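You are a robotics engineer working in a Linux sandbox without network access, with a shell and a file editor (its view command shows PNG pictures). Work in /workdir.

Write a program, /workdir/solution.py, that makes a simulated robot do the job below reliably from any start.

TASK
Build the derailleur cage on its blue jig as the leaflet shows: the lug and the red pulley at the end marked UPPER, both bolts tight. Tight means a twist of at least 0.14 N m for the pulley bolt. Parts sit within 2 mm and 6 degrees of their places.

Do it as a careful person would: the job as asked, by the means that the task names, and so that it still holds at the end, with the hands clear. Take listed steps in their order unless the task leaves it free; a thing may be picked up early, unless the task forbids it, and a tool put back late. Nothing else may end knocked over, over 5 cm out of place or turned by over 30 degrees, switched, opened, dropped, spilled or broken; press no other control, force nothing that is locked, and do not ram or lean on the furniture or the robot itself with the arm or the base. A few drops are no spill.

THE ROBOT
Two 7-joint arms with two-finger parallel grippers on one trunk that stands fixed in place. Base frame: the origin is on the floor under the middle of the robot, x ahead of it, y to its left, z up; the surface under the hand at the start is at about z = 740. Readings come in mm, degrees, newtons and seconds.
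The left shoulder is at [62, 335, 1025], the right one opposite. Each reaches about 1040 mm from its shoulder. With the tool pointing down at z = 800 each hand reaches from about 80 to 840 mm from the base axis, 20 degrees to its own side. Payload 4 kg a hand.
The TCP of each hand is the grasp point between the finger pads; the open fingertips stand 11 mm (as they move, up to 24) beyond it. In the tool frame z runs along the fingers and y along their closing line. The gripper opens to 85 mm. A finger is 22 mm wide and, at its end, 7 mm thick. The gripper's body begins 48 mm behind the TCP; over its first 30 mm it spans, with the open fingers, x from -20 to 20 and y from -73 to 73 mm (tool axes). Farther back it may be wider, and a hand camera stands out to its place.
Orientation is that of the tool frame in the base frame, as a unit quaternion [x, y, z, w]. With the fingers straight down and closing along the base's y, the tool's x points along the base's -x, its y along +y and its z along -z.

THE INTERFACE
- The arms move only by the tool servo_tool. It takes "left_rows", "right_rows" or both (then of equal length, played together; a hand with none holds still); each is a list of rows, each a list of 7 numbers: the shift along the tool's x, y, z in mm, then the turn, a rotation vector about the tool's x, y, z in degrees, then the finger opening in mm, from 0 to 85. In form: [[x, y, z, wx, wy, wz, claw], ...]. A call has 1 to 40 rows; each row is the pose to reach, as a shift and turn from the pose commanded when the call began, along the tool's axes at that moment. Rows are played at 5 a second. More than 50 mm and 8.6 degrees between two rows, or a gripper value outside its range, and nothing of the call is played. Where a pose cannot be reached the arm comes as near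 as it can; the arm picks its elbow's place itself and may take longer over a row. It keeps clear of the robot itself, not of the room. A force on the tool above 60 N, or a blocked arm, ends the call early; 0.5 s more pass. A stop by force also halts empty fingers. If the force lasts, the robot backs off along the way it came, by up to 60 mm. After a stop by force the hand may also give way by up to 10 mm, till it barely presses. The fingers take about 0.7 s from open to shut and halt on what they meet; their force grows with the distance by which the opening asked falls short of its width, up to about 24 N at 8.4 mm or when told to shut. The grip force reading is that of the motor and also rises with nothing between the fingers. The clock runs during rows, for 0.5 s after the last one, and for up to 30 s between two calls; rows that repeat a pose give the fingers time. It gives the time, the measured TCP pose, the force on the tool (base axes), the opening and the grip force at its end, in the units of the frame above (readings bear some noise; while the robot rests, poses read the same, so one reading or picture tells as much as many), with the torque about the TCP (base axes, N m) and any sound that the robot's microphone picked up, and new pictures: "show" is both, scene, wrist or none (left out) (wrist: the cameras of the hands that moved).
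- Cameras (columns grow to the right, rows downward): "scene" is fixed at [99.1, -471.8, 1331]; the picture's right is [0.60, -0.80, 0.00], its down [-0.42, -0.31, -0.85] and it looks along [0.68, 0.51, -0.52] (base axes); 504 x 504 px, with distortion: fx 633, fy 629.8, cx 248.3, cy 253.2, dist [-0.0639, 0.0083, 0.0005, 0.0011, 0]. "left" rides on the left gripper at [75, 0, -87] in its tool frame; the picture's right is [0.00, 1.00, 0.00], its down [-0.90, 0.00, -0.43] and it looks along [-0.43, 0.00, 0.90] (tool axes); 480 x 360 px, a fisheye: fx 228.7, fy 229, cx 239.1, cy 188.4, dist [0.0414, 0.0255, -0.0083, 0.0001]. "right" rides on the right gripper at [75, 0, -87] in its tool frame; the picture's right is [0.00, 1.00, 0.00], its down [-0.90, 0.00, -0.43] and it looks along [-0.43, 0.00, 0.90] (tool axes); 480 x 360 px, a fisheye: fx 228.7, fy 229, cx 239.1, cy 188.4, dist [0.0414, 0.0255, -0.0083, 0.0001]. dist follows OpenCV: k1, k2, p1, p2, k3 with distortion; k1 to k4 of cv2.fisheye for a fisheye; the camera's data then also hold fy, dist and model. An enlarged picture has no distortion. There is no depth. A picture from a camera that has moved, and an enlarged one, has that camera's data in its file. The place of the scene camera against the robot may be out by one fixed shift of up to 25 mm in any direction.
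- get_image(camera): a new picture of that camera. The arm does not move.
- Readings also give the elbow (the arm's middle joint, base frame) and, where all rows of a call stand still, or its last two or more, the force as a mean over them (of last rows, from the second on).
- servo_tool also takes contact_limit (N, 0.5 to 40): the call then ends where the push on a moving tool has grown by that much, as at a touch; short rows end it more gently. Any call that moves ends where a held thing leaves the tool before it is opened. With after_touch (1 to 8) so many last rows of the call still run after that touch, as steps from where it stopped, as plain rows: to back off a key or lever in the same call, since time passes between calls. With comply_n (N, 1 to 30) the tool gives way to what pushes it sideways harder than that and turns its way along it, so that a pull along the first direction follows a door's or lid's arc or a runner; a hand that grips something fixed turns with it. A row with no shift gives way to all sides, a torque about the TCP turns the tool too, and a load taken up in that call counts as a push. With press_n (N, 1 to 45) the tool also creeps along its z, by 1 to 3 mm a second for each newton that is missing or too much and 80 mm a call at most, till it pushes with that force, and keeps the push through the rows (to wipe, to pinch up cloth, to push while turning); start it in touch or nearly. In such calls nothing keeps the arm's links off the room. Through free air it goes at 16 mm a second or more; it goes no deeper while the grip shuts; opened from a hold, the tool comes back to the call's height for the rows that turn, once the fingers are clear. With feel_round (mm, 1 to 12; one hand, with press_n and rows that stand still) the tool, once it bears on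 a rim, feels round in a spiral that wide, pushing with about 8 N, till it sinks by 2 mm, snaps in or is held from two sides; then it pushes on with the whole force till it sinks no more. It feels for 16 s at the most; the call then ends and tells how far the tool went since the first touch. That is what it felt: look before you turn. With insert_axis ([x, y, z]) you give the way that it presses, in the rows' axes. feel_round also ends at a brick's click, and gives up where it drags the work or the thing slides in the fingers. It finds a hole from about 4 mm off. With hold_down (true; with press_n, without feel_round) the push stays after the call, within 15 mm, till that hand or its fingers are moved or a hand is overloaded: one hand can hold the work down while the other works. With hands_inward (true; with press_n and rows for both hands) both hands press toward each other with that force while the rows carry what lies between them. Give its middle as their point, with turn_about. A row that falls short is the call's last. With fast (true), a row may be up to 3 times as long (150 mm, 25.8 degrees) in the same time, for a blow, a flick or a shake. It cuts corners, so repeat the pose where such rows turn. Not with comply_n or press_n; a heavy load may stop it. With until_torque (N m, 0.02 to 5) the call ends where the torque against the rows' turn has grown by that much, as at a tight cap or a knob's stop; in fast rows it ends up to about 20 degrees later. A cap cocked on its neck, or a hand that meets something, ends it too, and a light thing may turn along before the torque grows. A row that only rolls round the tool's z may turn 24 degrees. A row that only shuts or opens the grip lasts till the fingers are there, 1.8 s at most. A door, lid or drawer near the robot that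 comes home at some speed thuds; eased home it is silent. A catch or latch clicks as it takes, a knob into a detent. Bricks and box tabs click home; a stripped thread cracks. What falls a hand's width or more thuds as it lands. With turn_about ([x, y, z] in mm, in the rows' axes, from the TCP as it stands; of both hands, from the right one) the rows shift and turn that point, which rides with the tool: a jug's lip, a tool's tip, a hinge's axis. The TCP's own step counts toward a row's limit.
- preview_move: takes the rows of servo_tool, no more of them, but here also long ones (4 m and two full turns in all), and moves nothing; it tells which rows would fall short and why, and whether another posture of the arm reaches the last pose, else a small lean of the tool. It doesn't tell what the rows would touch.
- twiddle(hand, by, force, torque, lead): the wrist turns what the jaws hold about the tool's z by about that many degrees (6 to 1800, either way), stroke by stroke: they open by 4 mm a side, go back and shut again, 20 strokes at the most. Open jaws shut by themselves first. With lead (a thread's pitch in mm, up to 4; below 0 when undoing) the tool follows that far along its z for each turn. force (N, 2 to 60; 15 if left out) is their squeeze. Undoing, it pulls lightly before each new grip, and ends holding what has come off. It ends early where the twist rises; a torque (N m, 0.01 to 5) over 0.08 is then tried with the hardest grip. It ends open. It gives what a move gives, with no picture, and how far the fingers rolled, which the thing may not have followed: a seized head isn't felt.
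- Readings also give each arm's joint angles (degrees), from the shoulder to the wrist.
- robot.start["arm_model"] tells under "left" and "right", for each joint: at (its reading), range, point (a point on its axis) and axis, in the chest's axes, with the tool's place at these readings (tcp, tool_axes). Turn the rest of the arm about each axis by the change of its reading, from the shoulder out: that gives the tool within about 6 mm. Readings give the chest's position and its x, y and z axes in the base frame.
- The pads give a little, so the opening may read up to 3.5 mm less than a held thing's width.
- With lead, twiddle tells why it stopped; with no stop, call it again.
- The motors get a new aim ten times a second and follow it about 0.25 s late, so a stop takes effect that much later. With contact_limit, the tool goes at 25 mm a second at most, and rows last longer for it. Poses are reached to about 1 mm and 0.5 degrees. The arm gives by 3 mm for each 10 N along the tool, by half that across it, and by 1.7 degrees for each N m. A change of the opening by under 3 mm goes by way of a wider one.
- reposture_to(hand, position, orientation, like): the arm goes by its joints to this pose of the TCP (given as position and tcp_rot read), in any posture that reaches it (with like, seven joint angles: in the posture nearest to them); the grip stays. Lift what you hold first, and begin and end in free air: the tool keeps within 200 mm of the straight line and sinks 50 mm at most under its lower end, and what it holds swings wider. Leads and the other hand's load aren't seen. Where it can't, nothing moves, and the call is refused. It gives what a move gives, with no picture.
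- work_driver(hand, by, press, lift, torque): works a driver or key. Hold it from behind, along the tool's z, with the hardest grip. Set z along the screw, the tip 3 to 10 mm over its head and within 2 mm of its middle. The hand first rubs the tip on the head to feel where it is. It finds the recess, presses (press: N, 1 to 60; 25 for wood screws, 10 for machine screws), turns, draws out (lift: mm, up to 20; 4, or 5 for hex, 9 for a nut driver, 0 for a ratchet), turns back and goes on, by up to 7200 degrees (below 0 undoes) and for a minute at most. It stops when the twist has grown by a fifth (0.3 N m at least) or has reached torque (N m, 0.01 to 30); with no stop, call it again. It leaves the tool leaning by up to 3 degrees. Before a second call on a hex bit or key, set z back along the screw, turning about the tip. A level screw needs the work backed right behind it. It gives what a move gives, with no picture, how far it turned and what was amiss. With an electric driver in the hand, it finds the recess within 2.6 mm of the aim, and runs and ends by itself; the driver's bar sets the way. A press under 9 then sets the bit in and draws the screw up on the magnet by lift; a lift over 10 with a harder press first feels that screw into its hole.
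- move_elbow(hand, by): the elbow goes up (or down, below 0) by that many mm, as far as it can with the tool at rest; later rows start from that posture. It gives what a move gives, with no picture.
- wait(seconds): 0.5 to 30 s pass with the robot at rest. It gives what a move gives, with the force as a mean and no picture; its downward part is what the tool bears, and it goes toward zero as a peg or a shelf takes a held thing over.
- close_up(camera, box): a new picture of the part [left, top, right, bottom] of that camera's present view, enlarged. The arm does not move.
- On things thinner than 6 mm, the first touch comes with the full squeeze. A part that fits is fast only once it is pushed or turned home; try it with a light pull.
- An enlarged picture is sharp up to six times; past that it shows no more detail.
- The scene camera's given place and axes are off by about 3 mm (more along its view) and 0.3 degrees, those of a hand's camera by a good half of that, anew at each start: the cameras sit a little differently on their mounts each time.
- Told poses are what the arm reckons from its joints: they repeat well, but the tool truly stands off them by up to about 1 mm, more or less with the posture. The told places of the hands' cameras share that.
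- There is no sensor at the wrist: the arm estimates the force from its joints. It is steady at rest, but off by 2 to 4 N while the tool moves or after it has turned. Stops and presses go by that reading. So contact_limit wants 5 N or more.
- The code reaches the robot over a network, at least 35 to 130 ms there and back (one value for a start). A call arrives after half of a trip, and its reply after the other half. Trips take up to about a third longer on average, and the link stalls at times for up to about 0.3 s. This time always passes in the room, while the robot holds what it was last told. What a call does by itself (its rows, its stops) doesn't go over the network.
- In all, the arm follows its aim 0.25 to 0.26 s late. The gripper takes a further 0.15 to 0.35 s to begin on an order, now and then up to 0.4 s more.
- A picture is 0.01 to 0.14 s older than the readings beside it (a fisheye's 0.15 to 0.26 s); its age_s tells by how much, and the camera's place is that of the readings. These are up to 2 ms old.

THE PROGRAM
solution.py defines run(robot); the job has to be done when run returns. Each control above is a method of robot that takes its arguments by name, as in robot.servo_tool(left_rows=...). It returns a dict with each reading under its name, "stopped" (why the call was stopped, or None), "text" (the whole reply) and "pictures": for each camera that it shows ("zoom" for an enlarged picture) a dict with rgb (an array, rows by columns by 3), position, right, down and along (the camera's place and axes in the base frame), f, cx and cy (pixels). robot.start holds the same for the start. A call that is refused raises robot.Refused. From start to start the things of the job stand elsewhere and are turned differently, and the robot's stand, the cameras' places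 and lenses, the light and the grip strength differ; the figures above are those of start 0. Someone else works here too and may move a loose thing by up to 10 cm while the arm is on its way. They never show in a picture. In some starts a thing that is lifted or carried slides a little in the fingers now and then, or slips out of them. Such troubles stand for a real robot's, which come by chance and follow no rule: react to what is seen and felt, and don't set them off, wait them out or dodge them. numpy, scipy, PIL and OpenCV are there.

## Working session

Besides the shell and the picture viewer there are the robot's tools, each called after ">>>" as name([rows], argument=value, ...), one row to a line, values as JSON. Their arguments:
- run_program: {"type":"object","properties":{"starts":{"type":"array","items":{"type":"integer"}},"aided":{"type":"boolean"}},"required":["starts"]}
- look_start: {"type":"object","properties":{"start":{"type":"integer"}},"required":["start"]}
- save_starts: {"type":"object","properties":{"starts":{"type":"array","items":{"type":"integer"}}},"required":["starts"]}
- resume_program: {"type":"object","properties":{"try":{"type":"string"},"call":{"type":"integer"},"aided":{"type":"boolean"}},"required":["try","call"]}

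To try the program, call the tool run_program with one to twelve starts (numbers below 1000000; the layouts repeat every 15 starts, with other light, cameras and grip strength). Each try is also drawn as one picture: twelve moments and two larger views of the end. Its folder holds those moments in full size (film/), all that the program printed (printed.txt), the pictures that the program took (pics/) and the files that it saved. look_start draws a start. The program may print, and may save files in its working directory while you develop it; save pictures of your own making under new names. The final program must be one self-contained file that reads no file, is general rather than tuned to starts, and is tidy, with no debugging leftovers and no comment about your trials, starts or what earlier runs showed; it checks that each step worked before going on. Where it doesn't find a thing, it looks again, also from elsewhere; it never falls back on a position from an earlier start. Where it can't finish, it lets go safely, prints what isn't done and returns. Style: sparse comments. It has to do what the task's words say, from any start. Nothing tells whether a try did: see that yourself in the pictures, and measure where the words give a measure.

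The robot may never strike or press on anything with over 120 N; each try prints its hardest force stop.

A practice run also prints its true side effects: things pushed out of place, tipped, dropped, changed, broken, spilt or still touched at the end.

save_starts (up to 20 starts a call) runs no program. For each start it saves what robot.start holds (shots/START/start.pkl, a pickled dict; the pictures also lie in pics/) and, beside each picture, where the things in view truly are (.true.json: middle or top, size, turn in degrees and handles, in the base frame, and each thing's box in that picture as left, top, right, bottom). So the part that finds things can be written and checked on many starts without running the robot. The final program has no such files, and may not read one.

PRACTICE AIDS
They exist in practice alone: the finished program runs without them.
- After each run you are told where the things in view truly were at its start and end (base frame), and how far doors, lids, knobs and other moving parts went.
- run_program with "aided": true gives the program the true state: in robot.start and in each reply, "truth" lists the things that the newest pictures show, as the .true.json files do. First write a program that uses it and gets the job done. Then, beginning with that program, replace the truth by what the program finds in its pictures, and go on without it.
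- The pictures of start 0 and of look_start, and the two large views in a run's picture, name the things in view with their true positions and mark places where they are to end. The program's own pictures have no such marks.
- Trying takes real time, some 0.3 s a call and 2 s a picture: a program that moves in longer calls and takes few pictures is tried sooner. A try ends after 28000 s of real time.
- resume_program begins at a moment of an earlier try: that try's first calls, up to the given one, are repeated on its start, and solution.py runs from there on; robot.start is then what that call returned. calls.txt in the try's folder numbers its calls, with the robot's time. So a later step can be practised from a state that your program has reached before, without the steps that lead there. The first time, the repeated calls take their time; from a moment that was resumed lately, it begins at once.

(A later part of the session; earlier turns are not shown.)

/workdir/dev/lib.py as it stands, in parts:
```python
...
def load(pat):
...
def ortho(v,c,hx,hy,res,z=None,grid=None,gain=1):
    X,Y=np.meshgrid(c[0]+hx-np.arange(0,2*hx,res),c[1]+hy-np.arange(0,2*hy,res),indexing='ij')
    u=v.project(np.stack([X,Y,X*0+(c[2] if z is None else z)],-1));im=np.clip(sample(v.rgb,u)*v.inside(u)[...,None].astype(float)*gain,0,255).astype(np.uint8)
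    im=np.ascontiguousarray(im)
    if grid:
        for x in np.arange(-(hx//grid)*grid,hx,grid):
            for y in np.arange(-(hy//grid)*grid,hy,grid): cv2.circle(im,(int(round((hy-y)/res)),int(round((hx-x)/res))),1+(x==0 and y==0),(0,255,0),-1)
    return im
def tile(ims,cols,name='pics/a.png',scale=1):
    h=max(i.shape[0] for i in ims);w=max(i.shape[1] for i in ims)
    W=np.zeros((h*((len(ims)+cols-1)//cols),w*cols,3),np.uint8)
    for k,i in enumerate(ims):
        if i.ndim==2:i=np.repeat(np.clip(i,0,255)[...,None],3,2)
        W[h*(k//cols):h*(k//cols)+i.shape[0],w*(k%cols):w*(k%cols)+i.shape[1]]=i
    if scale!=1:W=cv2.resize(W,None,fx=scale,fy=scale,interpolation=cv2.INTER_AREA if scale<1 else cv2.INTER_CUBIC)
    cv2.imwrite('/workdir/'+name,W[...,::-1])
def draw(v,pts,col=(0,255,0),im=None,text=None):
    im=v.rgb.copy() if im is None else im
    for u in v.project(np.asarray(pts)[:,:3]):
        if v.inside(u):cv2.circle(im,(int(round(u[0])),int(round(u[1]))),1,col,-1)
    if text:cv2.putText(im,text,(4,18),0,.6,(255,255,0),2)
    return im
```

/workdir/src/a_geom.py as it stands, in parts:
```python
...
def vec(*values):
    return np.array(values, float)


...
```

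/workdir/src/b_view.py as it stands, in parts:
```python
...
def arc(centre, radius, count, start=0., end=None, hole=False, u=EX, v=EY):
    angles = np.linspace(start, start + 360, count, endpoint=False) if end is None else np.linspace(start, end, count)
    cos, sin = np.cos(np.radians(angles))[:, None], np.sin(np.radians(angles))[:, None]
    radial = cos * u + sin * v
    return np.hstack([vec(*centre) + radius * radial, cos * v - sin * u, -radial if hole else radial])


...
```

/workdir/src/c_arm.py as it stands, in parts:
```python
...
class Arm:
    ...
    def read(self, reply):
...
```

View /workdir/pics/a.png

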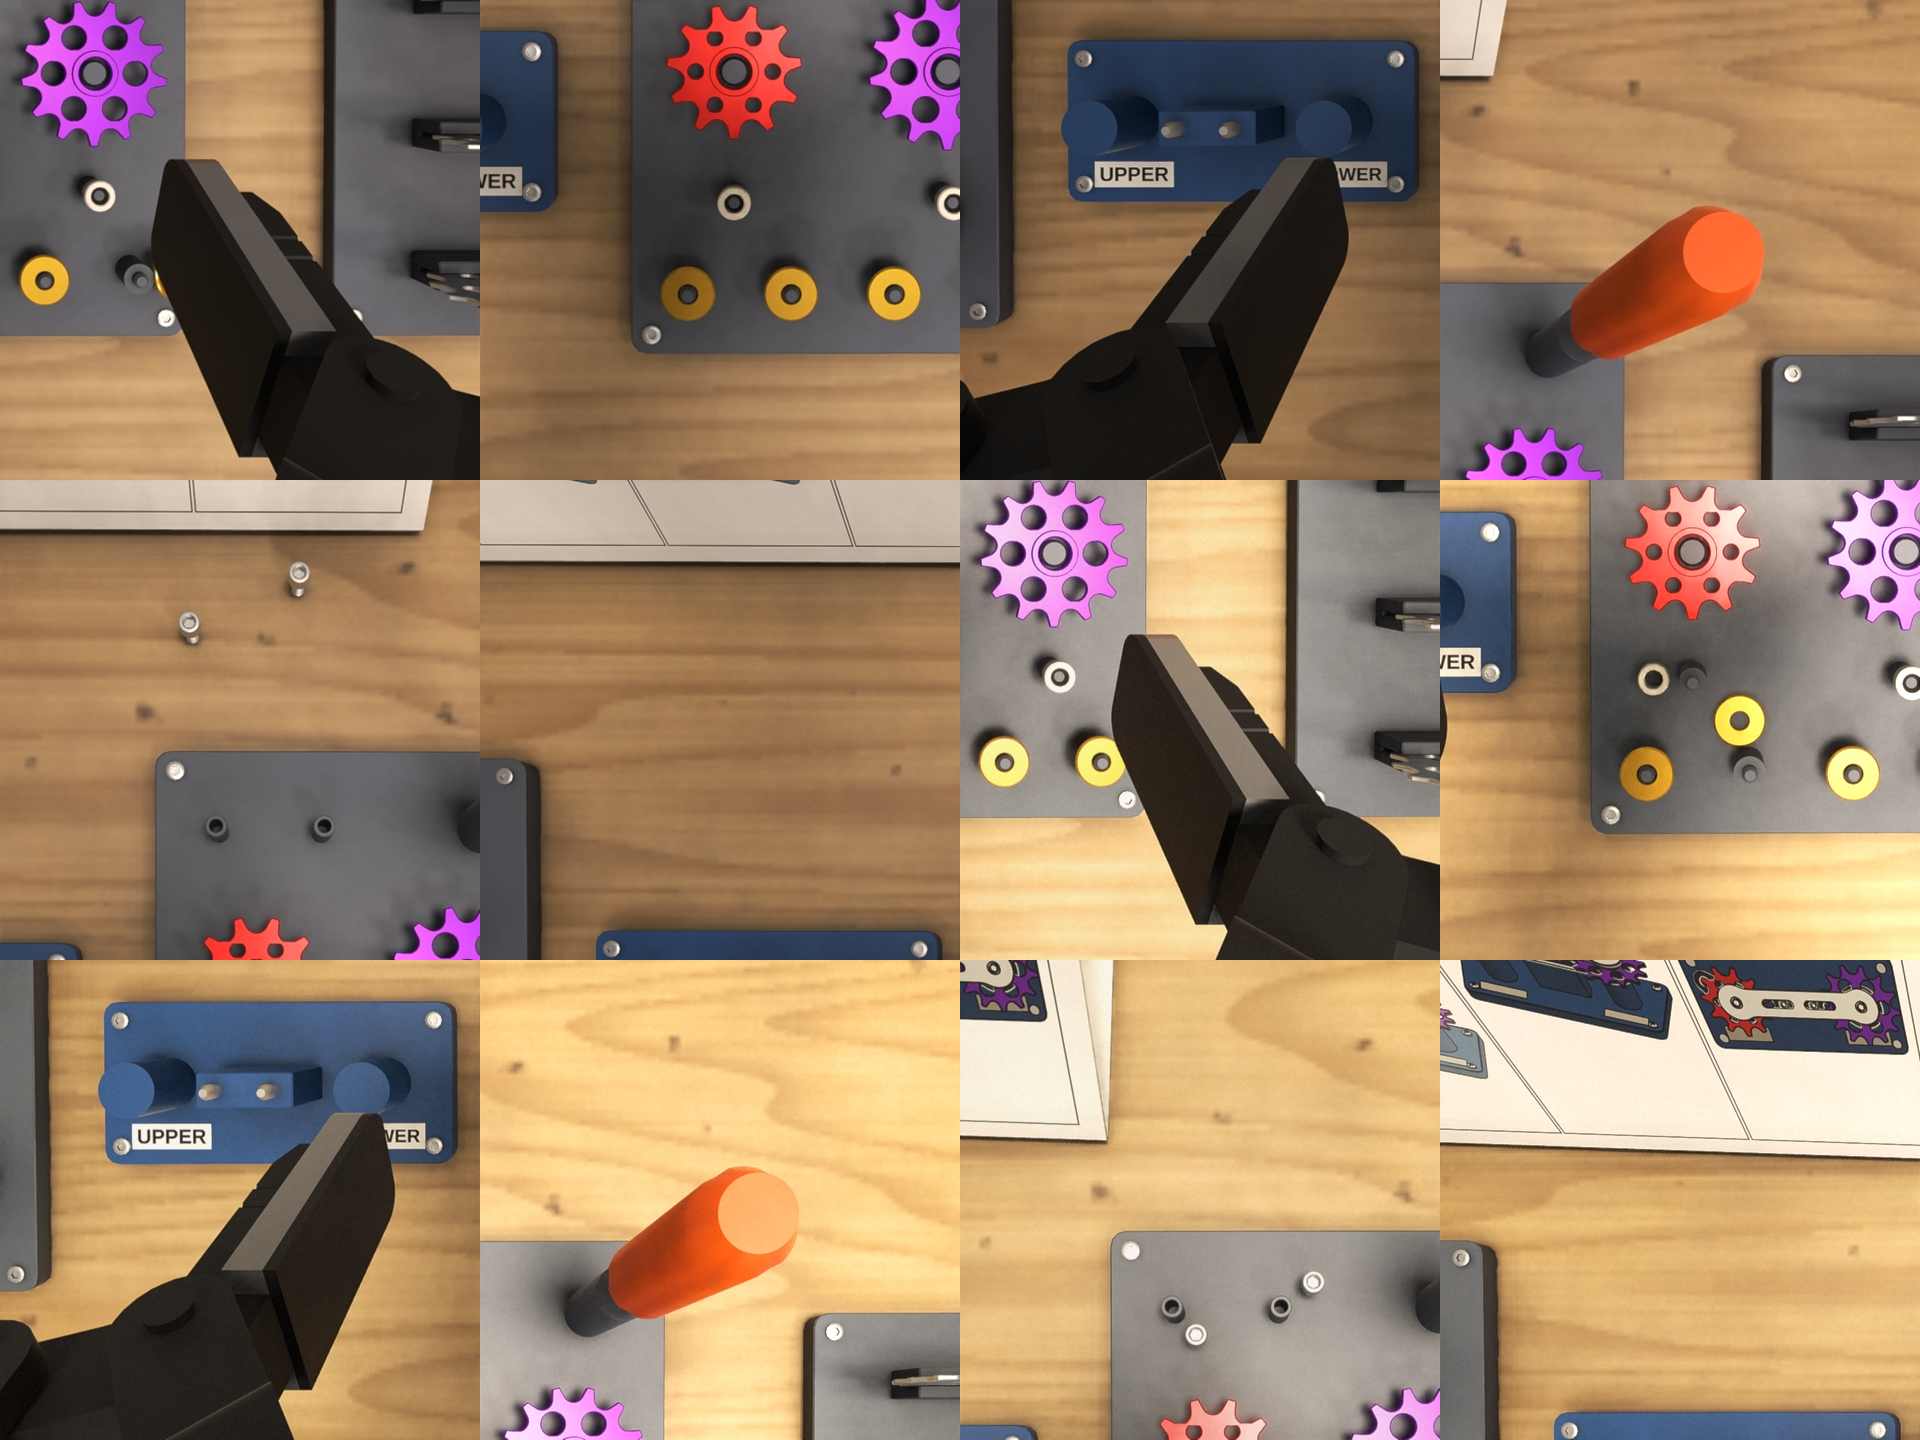

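View /workdir/pics/b.png

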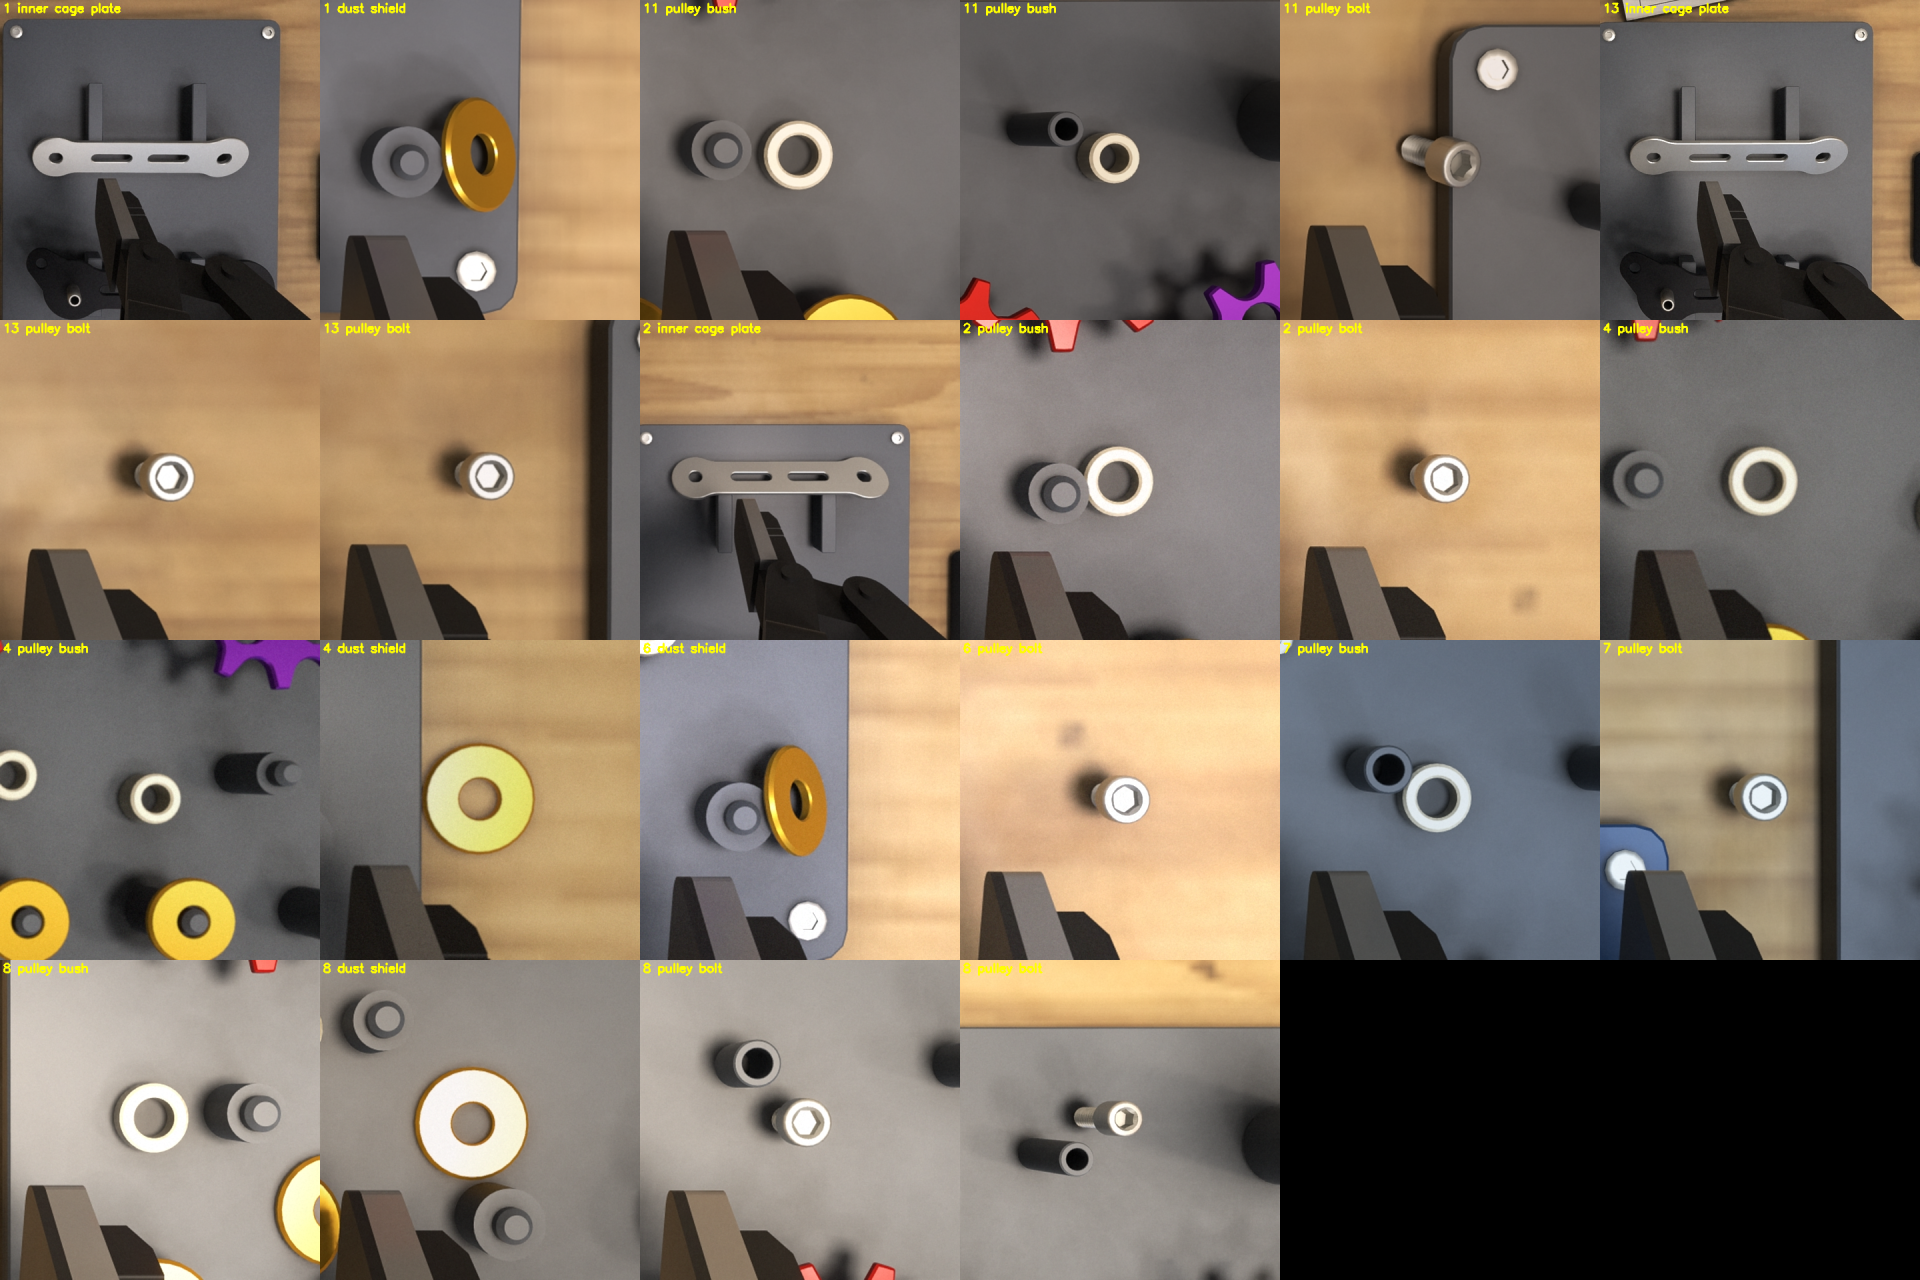

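```bash
cd /workdir; python3 - <<'E'
exec(open('dev/lib.py').read())
D=load('023*')
ims=[]
for d in D:
    if d['tag']=='survey':
        v=d['views'][0]
        im=ortho(v,vec(700,v.pose.p[1],740),300,450,2).astype(float)
        c=np.log((im[...,2]+10)/(im[...,0]+10));ok=im.sum(2)>120
        m=np.percentile(c[ok],25)
        ims.append(cv2.applyColorMap(np.clip((c-m)*150+20,0,255).astype(np.uint8),cv2.COLORMAP_JET)[...,::-1])
    if d['tag']=='truth':
        print(d['run'],d['J'],[t for t in d['things'] if 'leaf' in t['name']])
tile(ims,4)
import json
for s in range(15):
    T={}
    for f in glob.glob(f'shots/{s}/pics/*.true.json'):
        j=json.load(open(f)); j=j['things'] if isinstance(j,dict) else j
        for t in j:T[(t['name'],tuple(t['centre']))]=t
    o=[t for t in T.values() if t['name']=='outer cage plate'][0]['centre']
    J=vec(round((o[0]+29-580)/50)*50+580,round((o[1]-184+70)/50)*50-70,0)
    print(s,J[:2],[(t['name'].split()[-1],[int(a) for a in vec(*t['centre'])-J],t['tilt']) for t in T.values() if t['name'] in('pulley bolt','inner cage plate') or (t['name'] in('pulley bush','dust shield') and t['centre'][2]<759)], [(t['centre'],t['size'],t['yaw']) for t in T.values() if 'leaf' in t['name']])
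E
```

```text
023_start1 [580.  30. 750.] []
023_start11 [630.  30. 750.] [{'name': 'leaflet', 'centre': [890.0, 81.0, 873.0], 'size': [420.0, 193.0, 265.0], 'yaw': -81.0, 'tilt': 0, 'foot_top_z': [740.0, 1005.0]}]
023_start13 [680.  80. 750.] [{'name': 'leaflet', 'centre': [936.0, 141.0, 873.0], 'size': [420.0, 193.0, 265.0], 'yaw': -78.0, 'tilt': 0, 'foot_top_z': [740.0, 1005.0]}]
023_start2 [580. -20. 750.] []
023_start4 [630.  30. 750.] []
023_start6 [630. -20. 750.] [{'name': 'leaflet', 'centre': [915.0, 105.0, 873.0], 'size': [420.0, 193.0, 265.0], 'yaw': -90.0, 'tilt': 0, 'foot_top_z': [740.0, 1005.0]}]
023_start7 [630.  30. 750.] [{'name': 'leaflet', 'centre': [887.0, 140.0, 873.0], 'size': [420.0, 193.0, 265.0], 'yaw': -81.0, 'tilt': 0, 'foot_top_z': [740.0, 1005.0]}]
023_start8 [680.  30. 750.] [{'name': 'leaflet', 'centre': [937.0, 134.0, 873.0], 'size': [420.0, 193.0, 265.0], 'yaw': -92.0, 'tilt': 0, 'foot_top_z': [740.0, 1005.0]}]
0 [680. -20.] [('plate', [59, 187, 761], 0), ('bush', [-18, -172, 750], 0), ('bolt', [128, -114, 747], 0)] []
1 [580.  30.] [('plate', [39, 189, 756], 33), ('shield', [-53, -255, 755], 39), ('bolt', [165, -119, 747], 0), ('bolt', [184, -161, 747], 0)] []
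2 [580. -20.] [('plate', [88, 183, 756], 33), ('bush', [-18, -157, 750], 0), ('bolt', [138, -35, 747], 0)] []
3 [680. 130.] [('plate', [50, 184, 761], 0), ('bolt', [160, -68, 747], 0)] []
4 [630.  30.] [('plate', [58, 185, 761], 0), ('bush', [-20, -167, 750], 180), ('bush', [-26, -202, 750], 180), ('shield', [-48, -276, 741], 0), ('bolt', [153, -72, 747], 0), ('bolt', [144, -139, 747], 0)] []
5 [630.  30.] [('plate', [79, 189, 761], 0), ('bush', [-19, -157, 750], 0), ('bush', [-22, -191, 750], 0), ('shield', [-23, -248, 749], 0), ('bolt', [179, -151, 747], 0)] []
6 [630. -20.] [('plate', [60, 187, 761], 0), ('shield', [-51, -253, 756], 47), ('bolt', [104, -60, 747], 0), ('bolt', [171, -159, 747], 0)] []
7 [630.  30.] [('plate', [63, 185, 761], 0), ('bush', [81, -141, 750], 0), ('bolt', [48, -90, 747], 0), ('bolt', [176, -146, 747], 0)] [([887.0, 140.0, 873.0], [420.0, 193.0, 265.0], -81.0)]
8 [680.  30.] [('plate', [63, 185, 761], 0), ('bush', [-21, -130, 750], 0), ('shield', [-37, -162, 749], 0), ('bolt', [76, -138, 755], 0), ('bolt', [95, -182, 755], 0)] []
9 [680. -70.] [('plate', [58, 184, 761], 0), ('bolt', [77, -21, 747], 0), ('bolt', [78, -149, 755], 0)] []
10 [630. 130.] [('plate', [68, 184, 761], 0), ('bolt', [110, -64, 747], 0), ('bolt', [129, -164, 747], 0)] []
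11 [630.  30.] [('plate', [49, 186, 761], 0), ('bush', [-21, -160, 750], 0), ('bush', [79, -189, 750], 0), ('bolt', [95, -103, 747], 25), ('bolt', [168, -195, 747], 0)] []
12 [680.  30.] [('plate', [69, 185, 761], 0), ('bolt', [129, -54, 747], 0), ('bolt', [171, -146, 747], 0)] []
13 [680.  80.] [('plate', [41, 186, 757], 39), ('bolt', [79, -18, 747], 0), ('bolt', [86, -82, 747], 0)] []
14 [680. -20.] [('plate', [39, 189, 756], 33), ('bolt', [167, -40, 747], 0)] []
```

View /workdir/pics/a.png

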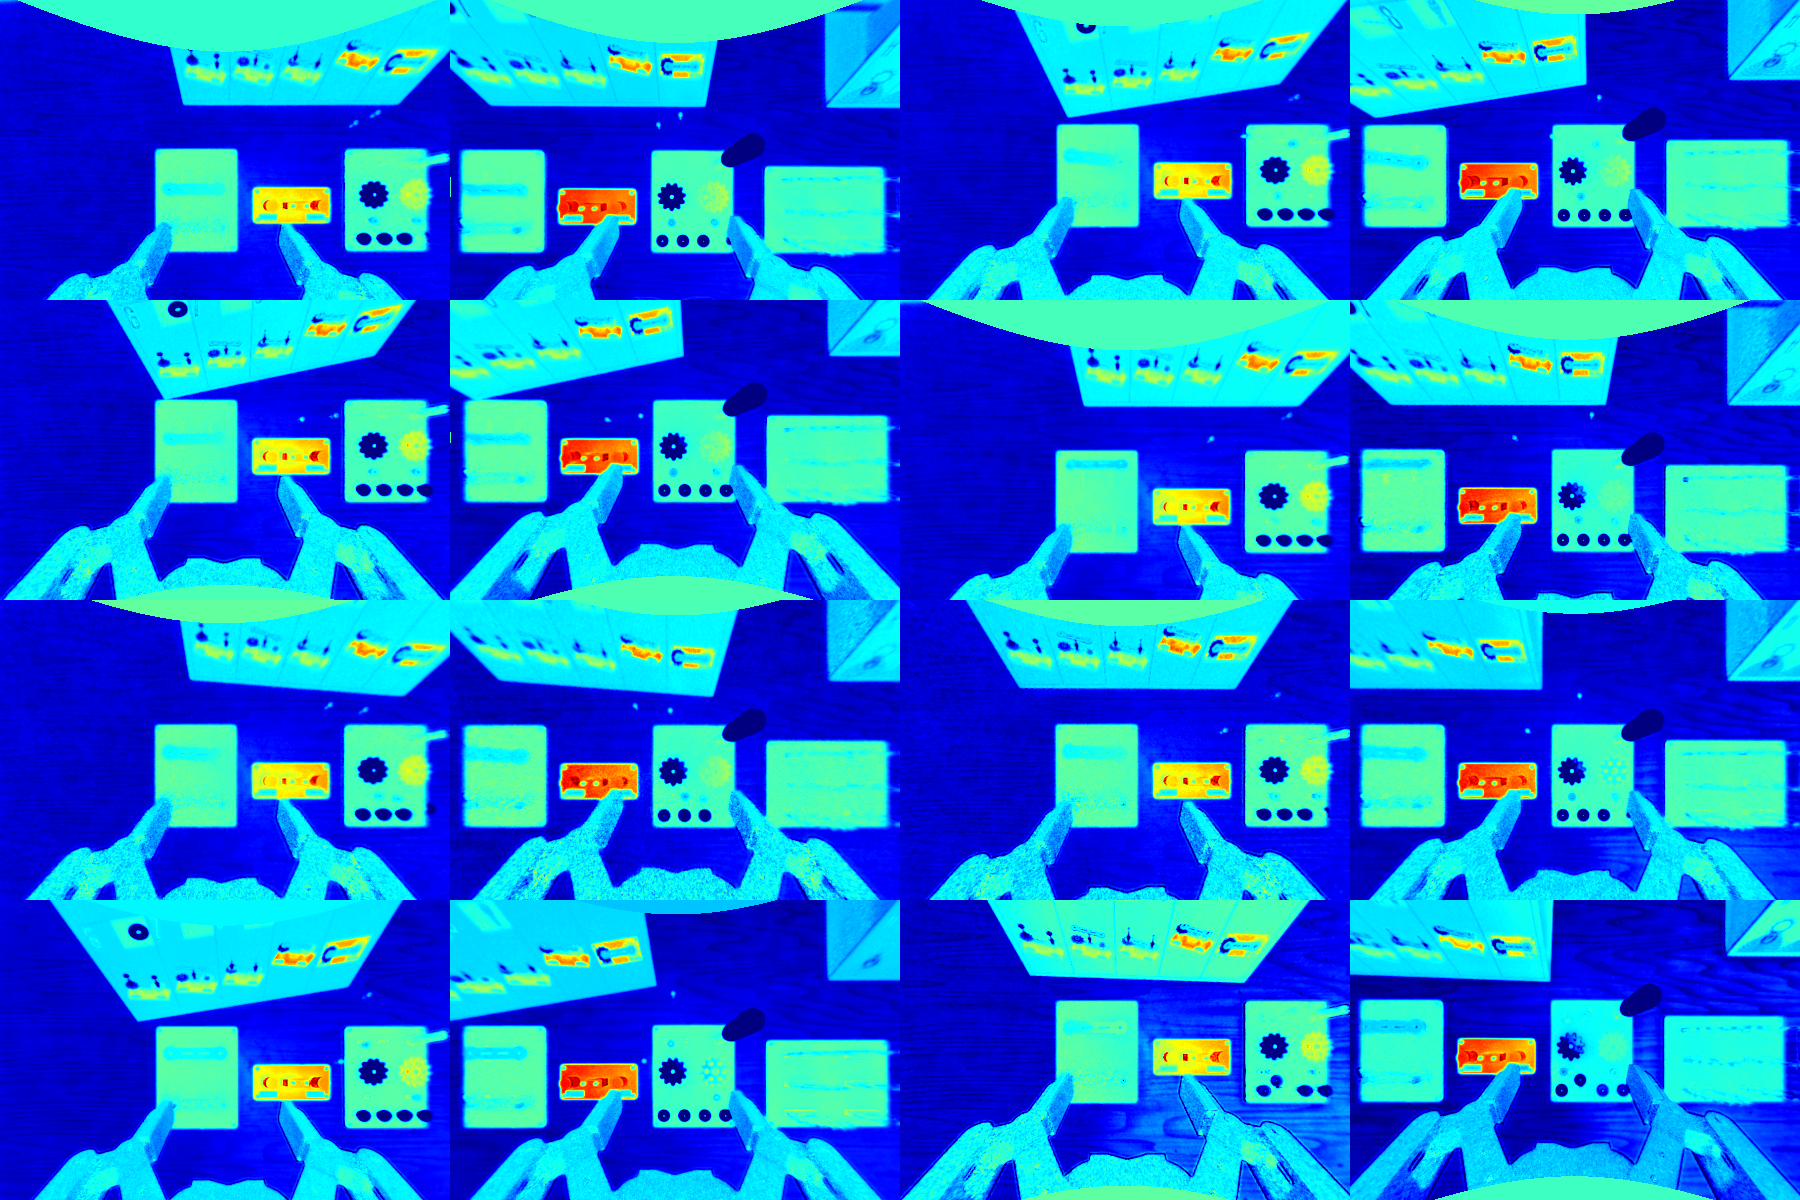

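```bash
cd /workdir; python3 - <<'E'
exec(open('dev/lib.py').read())
D=load('023_start8')+load('023_start1')
Js={d['run']:d['J'] for d in D if d['tag']=='truth'}
ims=[]
def circ(c,r,z):return arc((c[0],c[1],z),r,24)[:,:3]
def box(c,hx,hy,z):return np.array([[c[0]+a*hx,c[1]+b*hy,z] for a in np.linspace(-1,1,7) for b in (-1,1)])
for d in D:
    if d['tag']=='near':
        J=Js[d['run']];T=J[:2]+[18,-185];P=J[:2]+[18,180]
        pts=[]
        for y in (57,19,-19,-57):pts+=[circ(T+[-72,y],6,760),circ(T+[-72,y],6,748),circ(T+[-72,y],2,766)]
        for y in (40,-40):pts+=[circ(T+[-38,y],5,760),circ(T+[-38,y],5,748),circ(T+[-38,y],2,766)]
        for y in (55,15):pts+=[circ(T+[68,y],4,763),circ(T+[68,y],4,748)]
        for x in (-50,45):
            for y in (27,-27):pts+=[box(P+[x,y],15.5,3.75,760)]
        for c in (T,P):
            for a in (-1,1):
                for b in (-1,1):pts+=[circ(c+[92.5*a,72.5*b],3.5,749)]
        ims+=[draw(v,np.vstack(pts)) for v in d['views']]
tile(ims,4)
E
```

```text
(no output)
```

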